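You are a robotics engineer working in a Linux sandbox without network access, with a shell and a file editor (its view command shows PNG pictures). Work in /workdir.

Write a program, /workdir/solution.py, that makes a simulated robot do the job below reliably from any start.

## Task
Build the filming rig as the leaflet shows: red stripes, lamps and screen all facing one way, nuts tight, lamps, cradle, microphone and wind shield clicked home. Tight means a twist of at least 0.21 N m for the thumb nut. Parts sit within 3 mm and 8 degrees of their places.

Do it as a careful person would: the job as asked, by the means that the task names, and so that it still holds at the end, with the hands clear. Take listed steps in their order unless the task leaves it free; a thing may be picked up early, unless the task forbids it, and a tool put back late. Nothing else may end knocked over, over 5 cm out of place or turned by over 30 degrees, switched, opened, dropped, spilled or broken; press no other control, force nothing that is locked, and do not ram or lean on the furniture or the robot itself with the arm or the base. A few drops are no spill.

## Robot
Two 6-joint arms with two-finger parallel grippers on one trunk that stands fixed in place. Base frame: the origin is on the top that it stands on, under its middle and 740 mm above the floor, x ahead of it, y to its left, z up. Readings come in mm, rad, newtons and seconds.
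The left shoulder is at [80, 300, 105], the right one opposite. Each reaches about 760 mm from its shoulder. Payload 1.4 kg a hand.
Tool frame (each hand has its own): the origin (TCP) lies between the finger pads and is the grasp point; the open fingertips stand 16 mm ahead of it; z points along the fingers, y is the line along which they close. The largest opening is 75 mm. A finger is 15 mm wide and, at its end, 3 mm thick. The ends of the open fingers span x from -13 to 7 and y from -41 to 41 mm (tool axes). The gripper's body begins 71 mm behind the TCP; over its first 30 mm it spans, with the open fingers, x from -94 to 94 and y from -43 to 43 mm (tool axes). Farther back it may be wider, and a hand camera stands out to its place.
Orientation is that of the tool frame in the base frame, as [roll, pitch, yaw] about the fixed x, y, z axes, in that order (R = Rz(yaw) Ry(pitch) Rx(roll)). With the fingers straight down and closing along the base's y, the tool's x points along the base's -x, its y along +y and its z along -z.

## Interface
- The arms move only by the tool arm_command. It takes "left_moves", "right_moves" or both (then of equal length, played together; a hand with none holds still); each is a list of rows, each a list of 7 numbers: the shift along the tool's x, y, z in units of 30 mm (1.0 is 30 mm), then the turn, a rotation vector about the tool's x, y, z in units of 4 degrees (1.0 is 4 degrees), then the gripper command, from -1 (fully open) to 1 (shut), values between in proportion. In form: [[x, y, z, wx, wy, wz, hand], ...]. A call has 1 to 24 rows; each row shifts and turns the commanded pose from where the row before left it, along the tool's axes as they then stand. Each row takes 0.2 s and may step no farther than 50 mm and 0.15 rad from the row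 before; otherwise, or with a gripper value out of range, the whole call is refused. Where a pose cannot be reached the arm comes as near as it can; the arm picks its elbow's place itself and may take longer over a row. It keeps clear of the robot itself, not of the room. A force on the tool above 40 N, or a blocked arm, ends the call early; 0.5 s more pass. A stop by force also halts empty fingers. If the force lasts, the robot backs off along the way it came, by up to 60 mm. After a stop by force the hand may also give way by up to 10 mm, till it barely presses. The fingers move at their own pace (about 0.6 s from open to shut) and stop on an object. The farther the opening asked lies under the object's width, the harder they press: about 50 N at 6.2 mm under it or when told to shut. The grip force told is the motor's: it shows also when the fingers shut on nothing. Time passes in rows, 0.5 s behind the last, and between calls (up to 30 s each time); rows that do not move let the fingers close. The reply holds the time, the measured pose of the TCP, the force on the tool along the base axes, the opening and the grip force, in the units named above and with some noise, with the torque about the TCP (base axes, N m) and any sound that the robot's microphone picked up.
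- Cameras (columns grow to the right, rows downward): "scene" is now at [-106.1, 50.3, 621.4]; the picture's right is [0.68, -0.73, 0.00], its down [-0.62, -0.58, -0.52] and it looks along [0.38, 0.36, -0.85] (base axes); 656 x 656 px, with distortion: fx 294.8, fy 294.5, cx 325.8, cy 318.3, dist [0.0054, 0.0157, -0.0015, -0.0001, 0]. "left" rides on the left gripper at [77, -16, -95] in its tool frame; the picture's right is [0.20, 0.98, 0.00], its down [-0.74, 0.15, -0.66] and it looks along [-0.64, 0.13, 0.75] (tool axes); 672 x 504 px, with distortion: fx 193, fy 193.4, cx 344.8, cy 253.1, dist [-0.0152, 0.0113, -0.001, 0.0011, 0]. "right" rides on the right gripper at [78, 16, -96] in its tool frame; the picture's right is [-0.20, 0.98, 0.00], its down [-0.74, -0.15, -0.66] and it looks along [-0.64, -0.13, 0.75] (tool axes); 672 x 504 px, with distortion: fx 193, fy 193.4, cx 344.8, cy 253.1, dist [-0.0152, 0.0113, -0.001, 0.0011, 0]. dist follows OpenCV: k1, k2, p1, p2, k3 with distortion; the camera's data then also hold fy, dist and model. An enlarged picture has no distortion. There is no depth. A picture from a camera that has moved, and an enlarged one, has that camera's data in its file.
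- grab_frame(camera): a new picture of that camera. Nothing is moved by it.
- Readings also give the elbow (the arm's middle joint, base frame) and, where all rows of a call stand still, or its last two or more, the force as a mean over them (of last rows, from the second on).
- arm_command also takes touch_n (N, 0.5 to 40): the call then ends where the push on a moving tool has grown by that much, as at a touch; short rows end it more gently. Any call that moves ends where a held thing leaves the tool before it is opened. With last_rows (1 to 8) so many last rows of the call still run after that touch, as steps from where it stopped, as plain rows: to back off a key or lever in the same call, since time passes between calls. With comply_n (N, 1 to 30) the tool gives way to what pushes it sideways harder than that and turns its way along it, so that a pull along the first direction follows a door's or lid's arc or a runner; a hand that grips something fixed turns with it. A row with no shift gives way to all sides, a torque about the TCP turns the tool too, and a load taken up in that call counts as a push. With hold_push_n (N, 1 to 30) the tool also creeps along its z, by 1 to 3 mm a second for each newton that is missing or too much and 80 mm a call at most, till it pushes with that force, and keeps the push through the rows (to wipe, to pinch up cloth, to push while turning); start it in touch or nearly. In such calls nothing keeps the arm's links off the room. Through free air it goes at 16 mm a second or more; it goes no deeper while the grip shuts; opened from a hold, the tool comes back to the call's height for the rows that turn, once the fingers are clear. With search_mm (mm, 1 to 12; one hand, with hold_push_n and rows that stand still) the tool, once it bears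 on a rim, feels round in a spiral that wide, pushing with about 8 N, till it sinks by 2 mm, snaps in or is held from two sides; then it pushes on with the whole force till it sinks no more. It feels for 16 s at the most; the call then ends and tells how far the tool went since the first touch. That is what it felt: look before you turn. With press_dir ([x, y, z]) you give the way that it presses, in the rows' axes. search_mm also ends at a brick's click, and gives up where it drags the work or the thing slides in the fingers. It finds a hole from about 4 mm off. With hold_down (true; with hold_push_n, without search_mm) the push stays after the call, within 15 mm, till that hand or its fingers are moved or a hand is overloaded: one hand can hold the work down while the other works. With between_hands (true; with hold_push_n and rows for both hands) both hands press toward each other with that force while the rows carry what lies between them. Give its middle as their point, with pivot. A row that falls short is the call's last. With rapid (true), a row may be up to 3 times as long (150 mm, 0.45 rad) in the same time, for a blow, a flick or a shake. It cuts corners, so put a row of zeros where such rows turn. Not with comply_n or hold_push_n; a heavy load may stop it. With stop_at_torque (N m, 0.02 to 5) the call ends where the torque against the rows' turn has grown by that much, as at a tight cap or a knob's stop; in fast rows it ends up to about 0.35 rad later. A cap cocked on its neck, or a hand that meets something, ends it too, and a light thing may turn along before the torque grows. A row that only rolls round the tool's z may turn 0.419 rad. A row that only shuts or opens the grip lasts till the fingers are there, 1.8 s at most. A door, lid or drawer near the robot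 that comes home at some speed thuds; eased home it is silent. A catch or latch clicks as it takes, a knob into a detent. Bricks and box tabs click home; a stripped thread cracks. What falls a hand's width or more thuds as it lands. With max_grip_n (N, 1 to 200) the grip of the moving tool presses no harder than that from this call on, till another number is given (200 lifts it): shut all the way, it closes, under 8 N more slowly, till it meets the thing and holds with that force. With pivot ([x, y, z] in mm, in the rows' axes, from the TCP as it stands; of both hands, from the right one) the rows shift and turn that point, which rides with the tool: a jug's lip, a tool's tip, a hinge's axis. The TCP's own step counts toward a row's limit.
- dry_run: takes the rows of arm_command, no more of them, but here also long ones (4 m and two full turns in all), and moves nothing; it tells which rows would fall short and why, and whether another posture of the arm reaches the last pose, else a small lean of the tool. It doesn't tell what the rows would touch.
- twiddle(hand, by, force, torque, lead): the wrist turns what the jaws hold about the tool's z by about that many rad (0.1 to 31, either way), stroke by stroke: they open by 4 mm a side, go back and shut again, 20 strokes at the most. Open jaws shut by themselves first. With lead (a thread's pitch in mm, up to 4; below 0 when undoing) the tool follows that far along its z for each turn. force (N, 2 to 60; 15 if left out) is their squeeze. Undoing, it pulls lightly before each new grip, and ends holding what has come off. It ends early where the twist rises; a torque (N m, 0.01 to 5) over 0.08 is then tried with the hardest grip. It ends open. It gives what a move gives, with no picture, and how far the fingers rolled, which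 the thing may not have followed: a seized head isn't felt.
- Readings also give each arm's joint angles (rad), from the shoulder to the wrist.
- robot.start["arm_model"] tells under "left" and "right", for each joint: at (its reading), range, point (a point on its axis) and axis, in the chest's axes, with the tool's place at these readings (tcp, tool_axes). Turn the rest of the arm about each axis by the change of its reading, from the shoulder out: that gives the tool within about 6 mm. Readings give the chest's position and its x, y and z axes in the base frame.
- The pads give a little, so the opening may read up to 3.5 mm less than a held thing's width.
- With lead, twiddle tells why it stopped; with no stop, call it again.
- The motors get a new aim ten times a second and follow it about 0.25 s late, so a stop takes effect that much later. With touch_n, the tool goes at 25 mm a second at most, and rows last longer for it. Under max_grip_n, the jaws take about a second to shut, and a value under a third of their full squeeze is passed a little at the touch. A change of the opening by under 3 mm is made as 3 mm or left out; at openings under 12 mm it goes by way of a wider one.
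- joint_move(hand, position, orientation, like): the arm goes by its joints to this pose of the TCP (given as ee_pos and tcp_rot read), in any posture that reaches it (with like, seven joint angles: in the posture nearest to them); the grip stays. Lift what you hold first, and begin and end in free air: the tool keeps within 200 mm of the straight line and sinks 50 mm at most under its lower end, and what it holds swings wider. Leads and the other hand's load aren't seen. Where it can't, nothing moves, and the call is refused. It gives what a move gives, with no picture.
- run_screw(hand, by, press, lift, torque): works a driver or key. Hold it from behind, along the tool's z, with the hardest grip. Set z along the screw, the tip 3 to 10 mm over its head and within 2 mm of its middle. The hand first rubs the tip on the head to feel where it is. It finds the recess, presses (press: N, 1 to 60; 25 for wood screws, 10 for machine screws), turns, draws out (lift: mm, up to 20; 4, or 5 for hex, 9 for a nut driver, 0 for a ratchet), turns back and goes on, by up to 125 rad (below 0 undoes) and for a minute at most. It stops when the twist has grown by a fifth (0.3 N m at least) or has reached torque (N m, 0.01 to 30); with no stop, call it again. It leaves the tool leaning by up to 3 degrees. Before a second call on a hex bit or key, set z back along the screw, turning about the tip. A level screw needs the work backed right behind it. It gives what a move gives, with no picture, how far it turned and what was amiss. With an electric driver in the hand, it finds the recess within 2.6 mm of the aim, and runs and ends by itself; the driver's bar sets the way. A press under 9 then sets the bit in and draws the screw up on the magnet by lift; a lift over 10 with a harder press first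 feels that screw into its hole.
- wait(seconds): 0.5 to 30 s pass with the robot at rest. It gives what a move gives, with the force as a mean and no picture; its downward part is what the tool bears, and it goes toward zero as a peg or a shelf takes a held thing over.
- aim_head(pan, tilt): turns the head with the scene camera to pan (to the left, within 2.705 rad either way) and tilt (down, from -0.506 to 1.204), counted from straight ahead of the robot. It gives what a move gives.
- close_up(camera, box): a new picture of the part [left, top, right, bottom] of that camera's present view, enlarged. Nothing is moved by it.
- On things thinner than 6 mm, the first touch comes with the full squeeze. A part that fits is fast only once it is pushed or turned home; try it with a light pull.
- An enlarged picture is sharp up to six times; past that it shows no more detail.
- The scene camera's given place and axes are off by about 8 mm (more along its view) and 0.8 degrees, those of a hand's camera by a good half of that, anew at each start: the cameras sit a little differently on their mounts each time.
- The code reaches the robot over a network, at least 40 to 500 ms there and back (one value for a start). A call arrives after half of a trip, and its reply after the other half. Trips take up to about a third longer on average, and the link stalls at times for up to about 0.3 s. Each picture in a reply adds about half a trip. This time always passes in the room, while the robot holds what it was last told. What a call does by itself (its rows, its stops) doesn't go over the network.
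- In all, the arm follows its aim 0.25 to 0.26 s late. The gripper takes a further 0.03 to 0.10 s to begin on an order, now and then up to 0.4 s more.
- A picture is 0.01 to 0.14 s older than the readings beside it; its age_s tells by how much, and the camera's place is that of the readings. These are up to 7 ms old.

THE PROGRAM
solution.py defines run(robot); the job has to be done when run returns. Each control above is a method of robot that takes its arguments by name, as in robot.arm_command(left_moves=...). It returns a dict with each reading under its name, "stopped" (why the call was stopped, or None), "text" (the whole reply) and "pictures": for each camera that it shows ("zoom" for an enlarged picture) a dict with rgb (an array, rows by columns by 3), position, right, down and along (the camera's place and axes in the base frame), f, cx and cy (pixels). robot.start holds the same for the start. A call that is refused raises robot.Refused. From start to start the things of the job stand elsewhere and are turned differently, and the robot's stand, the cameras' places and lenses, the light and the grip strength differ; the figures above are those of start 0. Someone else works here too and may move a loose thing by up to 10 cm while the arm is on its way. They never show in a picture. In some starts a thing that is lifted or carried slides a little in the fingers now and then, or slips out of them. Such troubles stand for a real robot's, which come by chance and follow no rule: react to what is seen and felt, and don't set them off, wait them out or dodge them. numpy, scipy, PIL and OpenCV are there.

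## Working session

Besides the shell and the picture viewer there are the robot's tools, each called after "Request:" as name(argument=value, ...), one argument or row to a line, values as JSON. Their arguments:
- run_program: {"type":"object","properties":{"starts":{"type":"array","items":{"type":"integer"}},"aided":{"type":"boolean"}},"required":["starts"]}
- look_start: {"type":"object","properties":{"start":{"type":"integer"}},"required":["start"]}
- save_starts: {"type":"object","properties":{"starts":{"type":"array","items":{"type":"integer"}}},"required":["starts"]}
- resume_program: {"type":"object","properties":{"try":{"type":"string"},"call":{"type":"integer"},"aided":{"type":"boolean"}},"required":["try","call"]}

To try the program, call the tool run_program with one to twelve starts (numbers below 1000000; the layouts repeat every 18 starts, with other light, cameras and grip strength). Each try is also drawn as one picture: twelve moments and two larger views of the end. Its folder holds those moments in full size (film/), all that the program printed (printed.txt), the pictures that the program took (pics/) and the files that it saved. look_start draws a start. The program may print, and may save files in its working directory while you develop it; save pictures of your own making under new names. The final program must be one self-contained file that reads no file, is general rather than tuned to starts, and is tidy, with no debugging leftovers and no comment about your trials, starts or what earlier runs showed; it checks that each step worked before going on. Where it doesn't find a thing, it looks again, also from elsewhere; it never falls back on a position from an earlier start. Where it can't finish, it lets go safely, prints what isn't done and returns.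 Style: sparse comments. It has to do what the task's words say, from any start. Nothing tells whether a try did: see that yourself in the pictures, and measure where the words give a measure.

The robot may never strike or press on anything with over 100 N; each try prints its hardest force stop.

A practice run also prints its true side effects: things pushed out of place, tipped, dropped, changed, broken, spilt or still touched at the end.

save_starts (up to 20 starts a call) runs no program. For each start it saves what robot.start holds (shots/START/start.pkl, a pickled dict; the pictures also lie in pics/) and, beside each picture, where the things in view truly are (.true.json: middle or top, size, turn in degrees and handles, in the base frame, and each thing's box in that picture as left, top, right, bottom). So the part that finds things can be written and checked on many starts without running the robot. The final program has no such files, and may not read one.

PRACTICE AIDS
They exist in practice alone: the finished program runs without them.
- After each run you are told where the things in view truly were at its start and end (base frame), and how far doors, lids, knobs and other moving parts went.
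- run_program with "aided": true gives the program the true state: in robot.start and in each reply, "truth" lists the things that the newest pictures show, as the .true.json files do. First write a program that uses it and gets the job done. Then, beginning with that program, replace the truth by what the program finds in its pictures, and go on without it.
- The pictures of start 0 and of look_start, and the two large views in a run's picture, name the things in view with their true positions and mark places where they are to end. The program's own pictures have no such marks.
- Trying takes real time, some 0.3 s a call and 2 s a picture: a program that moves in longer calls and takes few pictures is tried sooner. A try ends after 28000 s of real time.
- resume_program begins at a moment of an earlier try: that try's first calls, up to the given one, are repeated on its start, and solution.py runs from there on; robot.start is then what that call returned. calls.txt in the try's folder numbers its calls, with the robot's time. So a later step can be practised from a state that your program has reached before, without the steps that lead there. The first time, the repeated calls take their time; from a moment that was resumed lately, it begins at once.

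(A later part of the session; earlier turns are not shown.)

```bash
cd /workdir; cat src/70_task.py
```

```text
PITCH = 1.25
PUSHES = (8, 13, 19, 25, 30, 34)


class Seat:
    """Where a part is to end, on the thing that takes it."""

    def __init__(self, body, parent, place):
        self.body, self.parent, self.place, self.part = body, parent, place, PARTS[body.kind]
        self.turn, self.clicked, self.stuck, self.misses = 0, False, False, 0
        body.homes.append((parent, self.local))

    @property
    def local(self):
        return frame(self.place, yaw=self.turn)

    @property
    def pose(self):
        return self.parent.pose @ self.local

    @property
    def aim(self):
        """After a few misses the part is aimed beside where the seat is seen, each time another way."""
        n = max(0, self.misses - 1)
        way = np.array([np.cos(2.4 * n), np.sin(2.4 * n) * (1.8 if self.body.kind == "phone" else 1)])
        return way * 0.8 * np.sqrt(n % 9)

    def offset(self):
        """How far the part is off to the side where it enters, and how high it is."""
        T = inv(self.pose) @ self.body.pose
        return np.r_[apply(T, EZ * max(0, self.part.entry - T[2, 3]))[:2], T[2, 3]]

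    def entered(self):
        T = inv(self.pose) @ self.body.pose
        faces_right = len(self.part.turns) > 1 or abs(yaw_of(T)) < 8
        return norm(T[:2, 3]) < 3.5 and lean_of(T) < 8 and faces_right and -4 < T[2, 3] < max(4, self.part.entry - 2)

    def goal(self, arm, height, aside=(0, 0)):
        """The tool's pose that holds the part at a height over the seat."""
        aside = self.aim + aside
        pose = self.pose @ frame((*aside, height)) @ inv(self.body.local)
        mouth = apply(self.pose, (*aside, max(height, self.part.entry)))
        return arm.leaned(pose, mouth, self.pose[:3, 1] if self.body.kind in ("bar", "phone") else None)


class Builder(Scene):
    def steps(self):
        base, bar, lamps = self.base, self.bar, self.lamps
        yield Seat(self.remote, base, (*BRACKET, 13.5))
        yield Seat(self.microphone, base, (*SOCKET, 14))
        yield Seat(self.shield, self.microphone, (0, 0, 57))
        yield from (Seat(tube, base, (*post, 12)) for tube, post in zip(self.tubes, POSTS))
        yield Seat(bar, base, (-40, 0, 92))
        yield from (Seat(nut, base, (*post, 106)) for nut, post in zip(self.nuts, POSTS))
        yield Seat(self.cradle, bar, (0, 0, 2))
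        yield from (Seat(lamp, bar, (0, y, 2)) for lamp, y in zip(lamps, (135, -135)))
        yield from (Seat(battery, lamp, (-16.5, 0, 34)) for battery, lamp in zip(self.batteries, lamps))
        yield from (Seat(filter_, lamp, (12.4, 0, 26)) for filter_, lamp in zip(self.filters, lamps))
        yield Seat(self.phone, self.cradle, (0, 0, 40))

    def install(self, seat, tries=10):
        body = seat.body
        for attempt in range(tries):
            try:
                if attempt:
                    self.recover(body)
                self.locate(seat.parent.root)
                self.locate(body.root)
                if not self.holder(body) and (seat.stuck or not seat.entered()):
                    self.pick(seat)
                if self.holder(body):
                    self.set_in(self.ready_hand(seat), seat)
                else:
                    self.look_at(self.left, body)
                return self.screw_down(self.left, seat) if body.kind == "nut" else self.finish(seat)
            except Lost:
                raise
            except Trouble as trouble:
                print(f"Trouble with the {body.kind}: {trouble}.")
        raise Trouble(f"the {body.kind} cannot be set in")

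    def recover(self, body):
        """Gets the hands, and the part if it is still held, clear of all else."""
        if (holder := self.holder(body)) and not holder.holds:
            self.lose(body)
        holder = self.holder(body)
        for arm in self.arms:
            if arm is not holder:
                if arm.width or arm.squeeze > 1.5:
                    arm.grip(arm.gap + 12)
                if arm.clearance(arm.pose) < 12:
                    with suppress(Trouble):
                        if holder:
                            arm.draw_back(60)
                        else:
                            arm.rise(40)
        if holder:
            self.lift(holder, body)

    def park(self):
        for body in self.world.bodies:
            if body.kind in PARTS and self.holder(body):
                with suppress(Trouble):
                    self.recover(body)
                    if arm := self.holder(body):
                        self.put_down(arm, body)
        for arm in (self.right, self.left):
            if norm(between(arm.pose, arm.home)[:3]) > 40:
                with suppress(Trouble):
                    arm.travel(arm.home)

    def approach(self, arm, goal, height):
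        """Goes to goal(height) and looks; the right hand, whose errors are less known, first looks from higher up."""
        self.make_way(arm)
        if arm is self.right:
            with suppress(Trouble):
                arm.travel(goal(height + 45))
                self.look(arm)
        arm.travel(goal(height))
        self.look(arm)

    # Picking up

    def plan_pick(self, seat):
        if grasp := choose_grasp(self.left, seat.body, seat.pose):
            return self.left, grasp
        self.calibrate_right()
        if grasp := choose_grasp(self.right, seat.body, seat.pose):
            return self.right, grasp
        relay = Relay(self.arms, seat.body, seat.pose, 6)
        if plan := relay.from_table():
            return plan
        # The part has to be laid down another way first.
        places = {arm: self.free_spot(arm, seat.body) for arm in self.arms}
        plans = {(arm, grasp): grasp.cost + way_down(arm, seat.body, grasp, places[arm])[0]
                 for arm in self.arms for grasp in relay.picks(arm)}
        if min(plans.values(), default=np.inf) == np.inf:
            raise Trouble("there is no way to hold it")
        return min(plans, key=plans.get)

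    def pick(self, seat):
        """Looks from above the planned grasp, planning anew while the part is not where it was thought."""
        body, unseen = seat.body, 0

        def above(margin):
            pose = body.pose @ grasp.pose
            pose = shifted(pose, (body.corners[:, 2].max() - pose[2, 3] + 18 + margin) * EZ)
            return arm.leaned(pose, pose[:3, 3])

        def as_planned():
            change = between(planned, body.pose)
            return not body.root.misses and norm(change[:3]) < 12 and (len(seat.part.turns) > 1 or norm(change[3:]) < 12 * DEG)

        for _ in range(5):
            self.locate(body.root)
            (arm, grasp), planned = self.plan_pick(seat), body.pose
            arm.aim_fingers(grasp.width + 16)
            self.approach(arm, above, 12)
            if as_planned():
                arm.move(above(3))
                arm.learn()
                self.close_look(arm, body)
                if not self.sees(arm, body):
                    unseen += 1
                    if unseen % 2 == 0 and not body.root.misses:
                        self.lose(body)
                elif as_planned():
                    self.seize(arm, body, grasp, EZ)
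                    self.lift(arm, body)
                    return self.look(arm)
        raise Trouble("it is not seen clearly")

    def seize(self, arm, body, grasp, back):
        """Stops short of the grasp for a last look, and shuts the fingers on the part."""
        arm.move(shifted(body.pose @ grasp.pose, 4 * back))
        arm.learn()
        self.close_look(arm, body)
        if not self.sees(arm, body):
            raise Trouble("it is not between the fingers")
        arm.settle(body.pose @ grasp.pose, within=1, tries=2)
        if np.ptp(body.corners[:, 2]) < 10 and not self.holder(body):
            arm.move(body.pose @ grasp.pose, push=3)
        soft = PARTS[body.kind].soft
        arm.grip(0, grasp.width, 7 if soft else 200)
        if not arm.holds or not -3.5 - 9 * soft < arm.gap - grasp.width < 3.5:
            raise Trouble("the fingers missed it")
        self.take_hold(arm, body, grasp)

    def take_hold(self, arm, body, grasp):
        """The pads centre the part between them and set it square."""
        world = self.world
        arm.grasp, body.astray, body.misses = grasp, None, 0
        world.attach(body, arm.tool)
        world.loosen(body, (0.3, 3, 0.3), (4, 0.7, 4), arm.pose)
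        R = arm.pose[:3, :3]
        miss = between(body.pose @ grasp.pose, arm.pose)
        rows = world.relative(body, arm.tool, arm.pose[:3, 3])
        ways = np.array([np.r_[R[:, 1], 0, 0, 0], np.r_[0, 0, 0, R[:, 0]], np.r_[0, 0, 0, R[:, 2]]])
        world.measure(ways @ rows, ways @ miss, (0.2, 0.4 * DEG, 0.4 * DEG))

    def lift(self, arm, body):
        """Lifts a part clear, and again if its weight has sagged the arm."""
        room = Obstacles(self.world.things())
        for _ in range(2):
            points = cloud([body], frame())
            if rise := next((rise for rise in range(0, 130, 5) if room.gap(points + rise * EZ) > 10), 130):
                arm.rise(rise + 5)
                arm.learn(25)

    def let_go(self, arm, body):
        arm.grip(arm.grasp.width + 10)
        if arm.grasp.final:
            arm.rise(body.corners[:, 2].max() - arm.pose[2, 3] + 26)
        else:
            arm.draw_back(stand_off(body, arm.grasp) + 10)

    def put_down(self, arm, body):
        """Sets a part down on a free spot."""
        cost, rest = way_down(arm, body, replace(arm.grasp, pose=inv(body.local)), self.free_spot(arm, body))
        if cost == np.inf:
            raise Trouble("there is no way to put it down")
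        goal = rest @ inv(body.local)
        self.make_way(arm)
        arm.travel(shifted(goal, 25 * EZ))
        arm.settle(shifted(goal, 6 * EZ), tries=1)
        arm.move(shifted(goal, -EZ), step=3)
        self.world.put(body, None, rest, 3, 3)
        body.astray = body.pose
        self.let_go(arm, body)

    # Changing hands

    def ready_hand(self, seat):
        """Passes a part from hand to hand till one holds it so that it can be set in."""
        body = seat.body
        for _ in range(3):
            arm, seat.turn = self.holder(body), 0
            arm.grasp = held = replace(arm.grasp, pose=inv(body.local), cost=0)
            ways = list(product(seat.part.turns, sorted({grasp.drop for grasp in seat.part.grasps})))
            grasps = [replace(held, drop=drop, cost=drop / 8).turned(turn) for turn, drop in ways]
            cost, k = Holds(arm, body, grasps, seat.pose, seat.part.entry, 2.5 * held.final).best(range(len(grasps)))
            if cost < np.inf:
                seat.turn, held.drop = ways[k]
                return arm
            self.calibrate_right()
            if not (plan := Relay(self.arms, body, seat.pose, 3.5).from_hand(arm, held)):
                break
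            self.hand_over(arm, body, *plan)
        self.put_down(self.holder(body), body)
        raise Trouble("it has to be picked up anew")

    def hand_over(self, giver, body, grasp, pose):
        taker, back = self.other(giver), stand_off(body, grasp)
        self.make_way(giver)
        giver.travel(pose @ inv(body.local))
        self.look(giver)
        taker.aim_fingers(grasp.width + 16)
        taker.travel(body.pose @ grasp.pose @ frame(-(back + FAR) * EZ), wary=True)
        self.look(taker)
        for away in (back + 25, back):
            if not self.sees(taker, body, 12):
                raise Trouble("the other hand does not see it")
            taker.settle(body.pose @ grasp.pose @ frame(-away * EZ), tries=1)
            self.close_look(taker, body)
        self.seize(taker, body, grasp, -taker.pose[:3, 2])
        giver.grip(giver.grasp.width + 12)
        giver.draw_back(stand_off(body, giver.grasp) + 10)
        taker.learn(25)
        self.make_way(taker)
        self.look(taker)

    # Setting in

    def set_in(self, arm, seat):
        body, part, planned = seat.body, seat.part, seat.pose
        arm.heard, seat.stuck = "", False
        self.approach(arm, partial(seat.goal, arm), part.entry + part.rim + 16)
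        if seat.parent.root.misses or norm(between(planned, seat.pose)[:3]) > 15:
            raise Trouble("its seat is not where it was")
        for _ in range(4):
            self.line_up(arm, seat)
            if self.lower(arm, seat):
                break
            seat.misses += 1
        else:
            raise Trouble("it does not go in")
        with suppress(Trouble):
            for force in () if arm.grasp.drop else PUSHES[1:] if part.clicks and not part.soft else (4,):
                if "snap" not in arm.heard:
                    arm.move(seat.goal(arm, max(0, seat.offset()[2] - 2)), push=force, at=seat.pose[:3, 3])
            arm.move(seat.goal(arm, seat.offset()[2]))
        seat.clicked = "snap" in arm.heard
        self.world.put(body, seat.parent, seat.local @ frame(7.4 * EZ * (body.kind == "nut")), (0.3, 0.3, 0.5), 0.7)
        self.let_go(arm, body)
        self.look(arm)

    def line_up(self, arm, seat):
        top = seat.part.entry + seat.part.rim
        for height in (top + 7, top + 4):
            arm.move(seat.goal(arm, height), step=6)
            arm.learn()
            self.close_look(arm, seat.body, height - seat.part.entry + 5)
            if seat.body is self.phone:     # the hand's camera sees it only end on
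                self.look_with_head(seat.body)
        if seat.parent.root.share < 0.45:
            seat.parent.root.misses += 1
            raise Trouble("its seat is not seen")
        for _ in range(4):
            arm.move(seat.goal(arm, top + 2))
            arm.learn()
            if norm(seat.offset()[:2] - seat.aim) < 0.7:
                break

    def lower(self, arm, seat):
        """Lowers a part step by step, feeling round in widening circles wherever it is held up."""
        end = arm.grasp.drop + 2 * seat.part.clicks
        while (height := seat.offset()[2]) > end + 3:
            goal = max(end - 2, height - 11)
            arm.move(seat.goal(arm, goal), step=2.5)
            if (height := seat.offset()[2]) > max(goal + 4, end + 3):
                for radius in (2, 3.5, 5):
                    turn = np.arange(16) * np.pi / 6 + radius
                    circle = radius * np.r_[0.5, np.ones(13), 0.5, 0] * [np.cos(turn), np.sin(turn)]
                    path = [(height - 3.5, aside) for aside in circle.T] + [(max(end - 2, height - 7), (0, 0))]
                    arm.follow([seat.goal(arm, *step) for step in path])
                    if seat.offset()[2] < min(end + 5, seat.part.entry - 1.3):
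                        return True
                    if seat.offset()[2] < max(height - 2.5, end + 3):
                        break
                else:
                    return False
        return True

    def finish(self, seat):
        """Sees that a part is home, and presses on it if it is not."""
        body = seat.body
        for presses_left in (2, 1, 0):
            if seat.clicked or (height := self.height_of(seat)) < 3 and not seat.part.clicks:
                break
            if presses_left:
                self.press_on(seat, PUSHES if seat.part.clicks else (3, 7))
            elif height > 4:
                seat.stuck = True
                raise Trouble("it sticks")
            elif seat.part.clicks:
                print(f"The {body.kind} looks to be home, but no click was heard.")
        self.world.put(body, seat.parent, seat.local, 0.3, 0.7)

    def height_of(self, seat):
        body = seat.body
        self.world.loosen(body, (0.8, 0.8, 6), (1.5, 1.5, 0))
        self.close_look(self.looker, body, -8)
        if not (self.sees(self.looker, body, 5, 10) and seat.entered()):
            self.lose(body)
            raise Trouble("it is not in its place")
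        return seat.offset()[2]

    def press_on(self, seat, forces):
        """Presses on top of a part with the shut fingers, harder each time, till it clicks."""
        body = seat.body
        corners = body.shape.corners
        top = corners[corners[:, 2] > body.top - 0.1]
        top = np.r_[(top.min(0) + top.max(0))[:2] / 2, body.top]
        poses = [Grasp(tool_pose(top, heading, tilt) @ frame(-16 * EZ), 0, tilt / 5 + 2 * abs(np.sin(heading * DEG)))
                 for heading in ANY_TURN for tilt in range(0, 45, 5)]
        for arm in (self.looker, self.other(self.looker)):
            cost, k = Holds(arm, body, poses, body.pose, 10).best(range(len(poses)))
            if cost < np.inf:
                break
        else:
            return
        self.make_way(arm)
        arm.travel(shifted(body.pose @ poses[k].pose, 14 * EZ))
        self.close_look(arm, body)
        arm.grip(2)
        pose, arm.heard = body.pose @ poses[k].pose, ""
        arm.settle(shifted(pose, 8 * EZ), within=1.5)
        with suppress(Trouble):
            arm.move(pose, step=3)
            for force in forces:
                if "snap" not in arm.heard:
                    arm.move(pose, push=force, at=apply(pose, 16 * EZ))
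        seat.clicked = "snap" in arm.heard
        arm.move(shifted(pose, 15 * EZ))
        arm.aim_fingers(50)
        arm.rise(10)
        self.look(arm)

    # The nuts; headings count from the line between the arm's foot and the post

    def over_nut(self, arm, seat, heading, height):
        at = seat.pose[:3, 3] + (height + 19) * EZ
        return arm.leaned(tool_pose(at, arm.bearing(at) + heading, 0), at - 10 * EZ)

    def swing(self, arm, seat, heading, height, **options):
        """Turns the hand about the post, ending at a height of the nut over its seat."""
        now = arm.tool_at(arm.target)
        start = wrap(np.arctan2(-now[0, 1], now[1, 1]) / DEG - arm.bearing(seat.pose[:3, 3])), now[2, 3] - seat.pose[2, 3] - 19
        path = np.linspace(start, (heading, height), int(abs(heading - start[0]) / 7.5) + 2)[1:]
        arm.follow([self.over_nut(arm, seat, *step) for step in path], **options)

    @contextmanager
    def gripping(self, arm, seat, heading):
        """Turns the open hand back, sees how high the nut is, and holds it there meanwhile."""
        nut, base = seat.body, seat.parent
        self.swing(arm, seat, heading, seat.offset()[2])
        arm.sync()
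        self.close_look(arm, nut, 8)
        height = np.clip(seat.offset()[2], 0, 9)
        if norm(between(arm.pose, self.over_nut(arm, seat, heading, height))[:3]) > 2.5:
            arm.move(self.over_nut(arm, seat, heading, height))
        arm.grip(0, 29)
        if abs(arm.gap - 29) > 2.5:
            raise Trouble("the fingers missed it")
        self.world.attach(nut, arm.tool)
        try:
            yield height
        finally:
            local = frame(seat.place + np.clip(seat.offset()[2], 0, 9) * EZ, yaw=yaw_of(inv(base.pose) @ nut.pose))
            self.world.put(nut, base, local, (0.2, 0.2, 1), (0.3, 0.3, 8))
            arm.grip(42)

    def screw_down(self, arm, seat):
        """Turns a nut down its post, stroke by stroke, till it is tight."""
        self.make_way(arm)
        arm.aim_fingers(42)
        arm.travel(self.over_nut(arm, seat, 75, 34))
        self.look(arm)
        height = self.height_of(seat)
        arm.move(self.over_nut(arm, seat, 75, height), step=6)
        for _ in range(30):
            resists = True
            with self.gripping(arm, seat, 75) as height, suppress(Trouble):
                self.swing(arm, seat, -75, height - PITCH * 150 / 360 - 0.5, stop_at_torque=0.3)
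                resists = arm.twist(-EZ, seat.pose[:3, 3]) > 0.4
            if resists and self.tighten(arm, seat):
                return arm.rise(35)
        raise Trouble("it does not come tight")

    def tighten(self, arm, seat):
        """Turns on in small steps till the twist is ample, or stays high while the pads slip."""
        twists = []
        with self.gripping(arm, seat, 45) as height:
            for heading in range(40, -45, -5):
                self.swing(arm, seat, heading, height)
                twists.append(arm.twist(-EZ, seat.pose[:3, 3]))
                if tight := twists[-1] > 0.7 or sum(twist > 0.47 for twist in twists) > 4:
                    break
            arm.move(arm.pose)
        if tight and height > 2.5:
            raise Trouble("it jams above the bar")
        return tight


def run(robot):
    builder = Builder(robot)
    to_do = list(builder.steps())
    try:
        builder.survey()
        while to_do:
            builder.install(to_do[0])
            to_do.pop(0)
    except Trouble as trouble:
        print(f"Stopped: {trouble}. Not in place: {', '.join(seat.body.kind for seat in to_do)}.")
    builder.park()
```

```bash
cd /workdir; cat src/65_grasp.py src/66_scan.py
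```

```text
@dataclass(eq=False)
class Grasp:
    pose: np.ndarray        # the tool's, in the part's frame
    width: float
    cost: float = 0
    drop: float = 0         # how far the part is left to slide home by itself
    final: bool = False     # whether it is meant for setting the part in

    def turned(self, turn):
        return replace(self, pose=frame(yaw=turn) @ self.pose)


@dataclass(eq=False)
class Part:
    """How a kind of part is held and set in."""
    grasps: list            # those that suit its seat
    pinches: list           # (axis, width, points) of all places where it can be held at all
    entry: float            # height over its seat at which it enters what takes it
    turns: tuple = (0,)     # turns about its axis that change nothing
    clicks: bool = False
    soft: bool = False
    rim: float = 0          # how far a wall beside the entry stands higher

    @cache
    def any_grasps(self):
        return [Grasp(frame(point, np.roll(np.eye(3), axis - 1, 0) @ rot(EY * angle * DEG)) @ frame(-tip * EZ, yaw=flip),
                      width, tip / 6 + norm(np.subtract(point, points[0])) / 60)
                for axis, width, points in self.pinches for point in points
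                for angle in ANY_TURN for flip in (0, 180) for tip in (0, 6, 10, 13, 15.2)]


def holds(width, points, headings, tilts, drops=(0,)):
    """Earlier points, small tilts and short drops are preferred."""
    return [Grasp(tool_pose(point, heading, tilt), width, 0.6 * rank + abs(tilt) / 12 + drop / 8, drop, True)
            for rank, point in enumerate(points) for heading in headings for tilt in tilts for drop in drops]


def spots(xs, ys, zs):
    return list(product(*map(np.atleast_1d, (xs, ys, zs))))


ANY_TURN, FLATS, ALONG, ACROSS = tuple(range(0, 360, 15)), tuple(range(0, 360, 30)), (0, 180), (-90, 90)
PARTS = {
    "remote": Part(holds(29.5, [(0, 0, 19)], ACROSS, (0, 10, -10, 20)),
                   [(0, 29.5, spots(0, (0, 16, -16), 9)), (1, 49.2, spots(0, 0, 9))], 5.5),
    "microphone": Part(holds(21.8, spots(0, 0, (44, 50)), (0,), (0, 10, 20)),
                       [(1, 21.8, spots(0, 0, (35, 20, 50)))], 12, ANY_TURN, clicks=True),
    "shield": Part(holds(34, [(0, 0, 24)], (0,), (0, 10, 20, 30)),
                   [(1, 34, spots(0, 0, (20, 9, 28)))], 23, ANY_TURN, clicks=True, soft=True),
    "tube": Part(holds(21.8, spots(0, 0, (50, 60)), (0,), range(0, 45, 5), (0, 15, 30)),
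                 [(1, 21.8, spots(0, 0, (40, 15, 65)))], 110, ANY_TURN),
    "bar": Part(holds(35.6, spots(0, (0, 25, -25, 45, -45, 60, -60), 19), ACROSS, range(-10, 25, 5)),
                [(0, 35.6, spots(0, (0, 45, -45), 7)), (2, 14, spots(0, (30, -30), 7))], 30),
    "nut": Part(holds(29, spots(0, 0, (19, 17)), (0,), range(0, 50, 5), (8,)), [(1, 29, spots(0, 0, 10))], 16.5, FLATS),
    "cradle": Part(holds(59.8, [(-7, 0, 69), (-8, 0, 72)], ALONG, range(-10, 45, 5))
                   + holds(19.6, [(0, 0, 34)], ACROSS, range(-20, 35, 5)),
                   [(0, 19.6, spots(0, 0, 24)), (1, 19.6, spots(0, 0, 22)), (1, 59.8, spots(-7, 0, 66)),
                    (0, 17.2, spots(0, (40, -40, 62, -62), 42)), (2, 15.5, spots(-5, (45, -45), 44))], 12, clicks=True),
    "lamp": Part(holds(53.6, spots(0, 0, (52, 58, 46, 64)) + [(6, 0, 64)], ALONG, range(-10, 45, 5)),
                 [(1, 53.6, spots((3, -4, 10), 0, (47, 32, 62))), (0, 35.7, spots(-8, 0, (42, 52))),
                  (2, 49.6, spots(0, (18, -18), 47)), (1, 18, spots(0, 0, 17))], 12, clicks=True),
    "battery": Part(holds(35.6, [(-1, 0, 51), (0, 0, 45)], ALONG, range(-10, 55, 5), (0, 4, 11))
                    + holds(11.7, spots(0, 0, (52, 46)), ACROSS, range(-45, 70, 5), (4, 11)),
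                    [(1, 35.6, spots(0, 0, (27, 10, 44))), (0, 11.7, spots(0, (0, 9, -9), (27, 10, 44))),
                     (2, 53.9, spots(0, 0, 27))], 28, rim=10),
    "filter": Part(holds(45.6, spots(-2, 0, (55, 48)), ALONG, range(-10, 55, 5), (8, 15))
                   + holds(3.4, spots(0, 0, (57, 50)), ACROSS, range(-45, 70, 5), (8, 15)),
                   [(1, 45.6, spots(0, 0, (31, 12, 50))), (0, 3.4, spots(0, (0, 13, -13), (31, 10, 52))),
                    (2, 61.9, spots(0, 0, 31))], 46),
    "phone": Part(holds(8.4, spots(0, (0, 20, -20, 45, -45, 58, -58), (56, 42)), ACROSS, range(-45, 80, 5)),
                  [(0, 8.4, spots(0, (0, 30, -30, 56, -56), (54, 17))), (2, 70.6, spots(0, (0, 28, -28), 35.3))], 19, rim=15),
}
MEETINGS = [(340, 0, 180), (320, -60, 200), (380, 60, 160), (300, 20, 240)]
FAR = 65    # how far short of a part the other hand first stops, its errors being unknown there


def strain(arm, goals, slack=0):
    """How awkward pairs of tool poses are, each a grasp and the way out of it; inf where out of reach."""
    costs, likely = np.full(len(goals), np.inf), goals[:, 0, 2, 2] < 0.3
    if likely.any():
        q = arm.joints_for(goals[likely]).reshape(-1, 2, 6)
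        room, gap = arm.chain.room(q), np.nan_to_num(arm.chain.self_gap(q), nan=-99).min(1)
        fits = (room[:, 0] + slack > 1.5) & (room[:, 1] + slack > -1.5) & (gap + slack > 3)
        room = room.min(1)
        cost = (12 - room).clip(0) / 4 + (2 - room).clip(0) + (20 - gap).clip(0) / 10 + np.abs(q[..., 5]).max(1) ** 2 / 3
        cost += np.abs(q[:, 0, 4] - np.pi / 2)
        costs[likely] = np.where(fits, cost, np.inf)
    return costs


class Holds:
    """One arm's grasps on a part at one pose, where it is picked up or, with an entry, set in."""

    def __init__(self, arm, body, grasps, pose, entry=None, slack=0):
        self.arm, self.body, self.grasps, self.pose, self.entry, self.slack = arm, body, grasps, pose, entry, slack
        self.room = Obstacles(arm.world.things(but=body))
        goals = [[shifted(pose @ grasp.pose, rise * EZ) for rise in self.rises(grasp)[::2]] for grasp in grasps]
        self.floor = strain(arm, np.reshape(goals, (-1, 2, 4, 4)), slack) + [grasp.cost / 2 for grasp in grasps]

    def rises(self, grasp):
        return (0, 45, 15) if self.entry is None else (grasp.drop, (grasp.drop + self.entry) / 2, self.entry + 3)

    def cost(self, k):
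        grasp = self.grasps[k]
        points = apply(grasp.pose, self.arm.opened(grasp.width + (16 if self.entry is None else 8))[0])
        gap = min(self.room.gap(apply(self.pose, points) + rise * EZ, 8) for rise in self.rises(grasp))
        if self.entry is None:
            gap = min(gap, *(self.body.shape.distance(points + rise * self.pose[2, :3], 8) + 2 for rise in (0, 15)))
        return self.floor[k] + (8 - gap) / 4 + max(0, 3 - gap) if gap + self.slack > 0.8 else np.inf

    def best(self, among):
        """The least cost among some of the grasps, and which one has it."""
        best = np.inf, -1
        for k in sorted(among, key=self.floor.__getitem__):
            if self.floor[k] >= best[0]:
                break
            best = min(best, (self.cost(k), k))
        return best


def variants(part):
    """A part's grasps in all of its turns, and the indices of each one's turns."""
    grasps = [grasp.turned(turn) for grasp in part.grasps for turn in part.turns]
    return grasps, np.arange(len(grasps)).reshape(len(part.grasps), -1)


def choose_grasp(arm, body, end):
    """The grasp that serves both ends of a part's way best, if there is one."""
    part = PARTS[body.kind]
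    grasps, groups = variants(part)
    ends = Holds(arm, body, grasps, body.pose), Holds(arm, body, grasps, end, part.entry)
    floor = sum(holds.floor[groups].min(1) for holds in ends)
    best = np.inf, None
    for group in np.argsort(floor):
        if floor[group] >= best[0]:
            break
        (pick_cost, k), (place_cost, _) = (holds.best(groups[group]) for holds in ends)
        if pick_cost + place_cost < best[0]:
            best = pick_cost + place_cost, grasps[k]
    return best[1]


def unlike(grasps, count, usable):
    """The first usable grasps that differ from each other."""
    found, poses = [], np.zeros((0, 4, 4))
    for grasp in grasps:
        if len(found) < count and (np.abs((poses - grasp.pose) * (25, 25, 25, 1)).max((1, 2)) > 9).all():
            if grasp := usable(grasp):
                found.append(grasp)
                poses = np.vstack([poses, grasp.pose[None]])
    return found


def stand_off(body, grasp):
    """How far a hand has to draw back from a grasp for its fingertips to clear the part."""
    points = apply(inv(grasp.pose), body.shape.skin)
    return 20 - points[np.abs(points[:, 0]) < 25, 2].min()


class Relay:
    """Plans how a part passes from hand to hand till one of them can set it in."""

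    def __init__(self, arms, body, end, margin):
        self.other, self.body, self.part, self.end = dict(zip(arms, arms[::-1])), body, PARTS[body.kind], end
        self.room, self.margin, self.meetings_left = Obstacles(arms[0].world.things(but=body)), margin, 80

    def from_table(self):
        """The arm that is to pick the part up, and its grasp; None if there is no way."""
        for hops in (1, 2):
            for arm in reversed(self.other):
                if link := self.link(arm, self.picks(arm), hops):
                    return arm, link[0]

    def from_hand(self, arm, grasp):
        """The other hand's grasp, and the part's pose where they meet; None if there is no way."""
        if link := self.link(arm, (grasp,), 1) or self.link(arm, (grasp,), 2):
            return link[1:]

    @cache
    def picks(self, arm):
        up = self.body.pose[2, :3]
        grasps = [grasp.turned(turn) for turn in self.part.turns for axis in [up @ rot(EZ * turn * DEG)]
                  for grasp in self.part.any_grasps() if axis @ grasp.pose[:3, 2] < -0.65 and abs(axis @ grasp.pose[:3, 1]) < 0.5]
        grasps = [replace(g, cost=2 * g.cost + 8 * abs(up @ g.pose[:3, 1]) + 5 * (1 + up @ g.pose[:3, 2])) for g in grasps]
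        holds = Holds(arm, self.body, grasps, self.body.pose)
        index = {grasps[k]: k for k in np.argsort(holds.floor) if holds.floor[k] < np.inf}
        return tuple(unlike(index, 25, lambda g: (cost := holds.cost(index[g])) < np.inf and replace(g, cost=cost)))

    @cache
    def middles(self, arm):
        grasps = sorted((g for g in self.part.any_grasps() if g.cost < 2.2), key=lambda g: g.cost)
        grasps = unlike(grasps, 250, lambda g: self.slides_off(arm, g) and g)
        return [grasp.turned(turn) for grasp in grasps for turn in self.part.turns if turn in (0, 30, 60, 90, 120, 150)]

    @cache
    def ends(self, arm):
        grasps, groups = variants(self.part)
        holds = Holds(arm, self.body, grasps, self.end, self.part.entry)
        rated = [replace(grasp, cost=holds.best(group)[0]) for grasp, group in zip(self.part.grasps, groups)]
        return [grasp.turned(turn) for grasp in rated if grasp.cost < np.inf for turn in self.part.turns if turn % 30 == 0]

    @cache
    def link(self, giver, givens, hops):
        """The best grasp to pass on, the one to take the part with, and the part's pose meanwhile."""
        taker = self.other[giver]
        takens = self.ends(taker) if hops == 1 else self.middles(taker) if self.ends(giver) else []
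        if not givens or not takens:
            return None
        a, b = (np.array([[*apply(g.pose, (-25, 0, -100)), g.cost] for g in grasps]) for grasps in (givens, takens))
        apart = norm(a[:, None, :3] - b[:, :3], axis=2)
        costs = np.where(apart > 110, a[:, 3:] + 1.5 * b[:, 3] + (190 - apart).clip(0) / 25, np.inf)
        for k in np.argsort(costs, None)[:min(1500, np.isfinite(costs).sum())]:
            given, taken = givens[k // len(b)], takens[k % len(b)]
            if self.get_along(giver, given, taker, taken) and (hops == 1 or self.link(taker, (taken,), 1)):
                if (pose := self.meeting(giver, given, taker, taken)) is not None:
                    return given, taken, pose

    @cache
    def slides_off(self, arm, grasp):
        points = arm.opened(grasp.width + 16)[0]
        return all(self.body.shape.distance(apply(grasp.pose, points - back * EZ), 3) > 1.5 for back in (0, 15, 30))

    def get_along(self, giver, given, taker, taken):
        """Whether one hand can come and the other one go without touching."""
        if not (self.slides_off(giver, given) and self.slides_off(taker, taken)):
            return False
        points, solids = taker.opened(taken.width + 16)[0], giver.opened(given.width + 12)[1]
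        T = inv(given.pose) @ taken.pose
        steps = [(coming, going, self.margin) for coming, going in ((0, 0), (15, 0), (0, 15), (35, 0), (0, 35))]
        return all(solids.gap(apply(T, points - coming * EZ) + going * EZ, margin, table=False) >= margin
                   for coming, going, margin in steps + [(stand_off(self.body, taken) + FAR, 0, 25)])

    def meeting(self, giver, given, taker, taken):
        self.meetings_left -= 1
        if self.meetings_left < 0:
            return None
        poses = self.offers(giver) @ frame(R=given.pose[:3, :3].T) @ frame(-(given.pose[:3, 3] + taken.pose[:3, 3]) / 2)
        costs, hands = np.zeros(len(poses)), [cloud([self.body], self.body.pose)]
        for arm, grasp, away in ((taker, taken, FAR), (giver, given, 15)):
            way = np.array([grasp.pose, grasp.pose @ frame(-(stand_off(self.body, grasp) + away) * EZ)])
            left = np.isfinite(costs)
            costs[left] += strain(arm, poses[left, None] @ way, -8)
            hands += [apply(T, arm.opened(grasp.width + 16)[0]) for T in way]
        hands = np.vstack(hands)
        for k in np.argsort(costs)[:min(60, np.isfinite(costs).sum())]:
            if self.room.gap(apply(poses[k], hands), 25) >= 25:
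                return poses[k]

    @cache
    def offers(self, arm):
        return np.array([tool_pose(point, arm.bearing(np.array(point)) + swing, tilt) @ frame(yaw=roll)
                         for point in MEETINGS for swing in range(-60, 61, 20) for tilt in range(0, 106, 15)
                         for roll in range(-100, 101, 25)])


def resting_poses(body):
    """The ways a part can lie or stand on a level top, with its middle over the origin."""
    hulls = [ConvexHull(corners) for _, corners in body.shape.solids]
    centre = np.average([(hull.min_bound + hull.max_bound) / 2 for hull in hulls], 0, [hull.volume for hull in hulls])
    faces, poses = ConvexHull(body.shape.corners).equations, []
    for face in faces:
        down, height = face[:3], -face @ np.r_[centre, 1]
        stable = (faces @ np.r_[centre + (height - 0.01) * down, 1]).max() < 0
        alike = [abs(T[2, 2] + down[2]) if len(PARTS[body.kind].turns) > 1 else norm(T[2, :3] + down) for T in poses]
        if stable and min(alike, default=1) > 0.2:
            R = Rotation.align_vectors([-EZ], [down])[0].as_matrix()
            poses.append(frame(np.r_[-(R @ body.shape.middle)[:2], -face[3]], R))
    return poses


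def way_down(arm, body, grasp, spot):
    """The cost of the best way to lay a held part at a spot, low or else upright, and the part's pose there."""
    rests = [frame(yaw=yaw) @ rest for rest in resting_poses(body) for yaw in ANY_TURN]
    costs = [apply(rest, body.shape.middle)[2] / 2 + 24 * (body.top < 45) * (1 - rest[2, 2]) for rest in rests]
    grasps = [Grasp(rest @ grasp.pose, grasp.width, cost) for rest, cost in zip(rests, costs)]
    cost, k = Holds(arm, body, grasps, spot, 20).best(range(len(grasps)))
    return cost, spot @ rests[k]


def pulled(image, by):
    """Each pixel takes the value that lies some way from it."""
    return cv2.warpAffine(image, np.c_[np.eye(2), -by], image.shape[1::-1], borderMode=cv2.BORDER_REPLICATE)


class Scan:
    """Tries many poses of a fallen part against one picture, whose edges are smeared over some mm."""

    def __init__(self, eye, view, body, place, smear):
        self.view, self.body, self.smear = view, Body(body.kind, None), smear
        known = [b for b in eye.world.known() if b is not eye.camera]
        tops = [b for b in known if b.parent is None and b.kind in ("base", "lamp tray", "phone tray")]
        self.ground = np.zeros(np.int32(np.ptp(TABLE, axis=0) / CELL)[::-1], np.float32)
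        for b in tops:
            corners = apply(b.pose, b.shape.solids[0][1])
            cv2.fillConvexPoly(self.ground, cv2.convexHull(np.int32((corners[:, :2] - TABLE[0]) / CELL)), corners[:, 2].max())
        self.skin = np.vstack([body.shape.corners, body.shape.skin[::len(body.shape.skin) // 40]])
        reach = smear * view.f[0] / view.project(place)[1]
        disc = cv2.getStructuringElement(cv2.MORPH_ELLIPSE, (2 * int(0.6 * reach) + 1,) * 2)
        free = cv2.erode(eye.uncovered(view, [b for b in known if b not in tops]), disc)
        step = max(0.8, reach / 5)
        image = cv2.GaussianBlur(view.rgb, (0, 0), 0.6 * step + 0.2)
        self.paints = np.unique(np.vstack([body.shape.samples(np.full(3, far)) for far in (500, -500)])[:, 12])
        matches = [np.float32(paint_match(image, PAINTS[int(paint)])) for paint in self.paints]
        ways = step * np.array([(np.cos(a), np.sin(a)) for a in np.arange(16) * np.pi / 8])
        changes = [norm(pulled(image, way) - pulled(image, -way), axis=2) for way in ways[:8]]
        self.maps = np.zeros((len(matches), 16, *free.shape), np.float32)
        for k, way in enumerate(ways):
            change = changes[k % 8]
            crest = (change > 2.2 * changes[(k + 4) % 8]) & (change >= np.maximum(pulled(change, way), pulled(change, -way)))
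            contrast = (change / (image.mean(2) + 0.12)) ** 2
            strength = crest * free * contrast / (contrast + 0.1 ** 2)
            for maps, match in zip(self.maps, matches):
                near = cv2.dilate(strength * np.maximum(pulled(match, 2 * way), pulled(match, 3 * way)), disc)
                maps[k] = cv2.GaussianBlur(near, (0, 0), 0.4 * reach) - np.where(free, 0.35, 0.1)

    def best_shift(self, pose, span):
        """The best score and pose among level shifts of a pose, each set down on what lies under it."""
        steps = self.smear * np.arange(-(span // self.smear), span // self.smear + 1)
        shifts = np.array(spots(steps, steps, 0.0))
        points = apply(pose, self.skin) + shifts[:, None]
        under = cv2.remap(self.ground, np.float32((points[..., :2] - TABLE[0]) / CELL), None, cv2.INTER_NEAREST)
        shifts[:, 2] = (under - points[..., 2]).max(1)
        self.body.local = shifted(pose, shifts[len(shifts) // 2])
        e = Edges(self.view, [self.body], [self.body], 70)
        if len(e.uv) < 12:
            return -1, pose
        uv = self.view.project(e.points + (shifts - shifts[len(shifts) // 2])[:, None])[0]
        col, row = np.rint(uv.clip(0, self.view.size - 1)).astype(int).T
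        way = np.rint(np.arctan2(*e.normal.T[::-1]) * 8 / np.pi).astype(int) % 16
        scores = self.maps[np.searchsorted(self.paints, e.paint), way, row.T, col.T] @ np.bincount(e.edge)[e.edge] ** -0.5
        return scores.max(), shifted(pose, shifts[scores.argmax()])

    def lying(self, places, span):
        """The part's resting poses in all turns, each at its best shift from each place."""
        found = []
        for rest in resting_poses(self.body):
            radius = norm(apply(rest, self.skin)[:, :2], axis=1).max()
            upright = len(PARTS[self.body.kind].turns) > 1 and abs(rest[2, 2]) > 0.99
            for yaw in np.linspace(0, 360, 1 if upright else int(2.2 * radius / self.smear) + 6, endpoint=False):
                found += [self.best_shift(frame(place, yaw=yaw) @ rest, span) for place in places]
        return found

    def leaning(self, found):
        """Adds the best of some poses, leaned at random, since a part may lie against something."""
        rng, middle = np.random.default_rng(0), self.body.shape.middle
        radii = norm(np.cross(np.eye(3), np.ptp(self.skin, axis=0) / 2), axis=1)
        for spread in (12, 8, 5, 3):
            for pose in self.apart(found, 15, 7):
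                turns = rng.normal(size=(12, 3)) * spread / radii
                found += [self.best_shift(pose @ twisted(frame(), np.r_[0, 0, 0, turn], middle), 8) for turn in turns]
        return found

    def apart(self, found, count, distance, points=None):
        """The best poses that differ from each other by some distance of these points."""
        points, poses = self.skin if points is None else points, []
        for _, pose in sorted(found, key=lambda item: -item[0]):
            if len(poses) < count and all(norm(apply(pose - other, points), axis=-1).mean() > distance for other in poses):
                poses.append(pose)
        return poses
```

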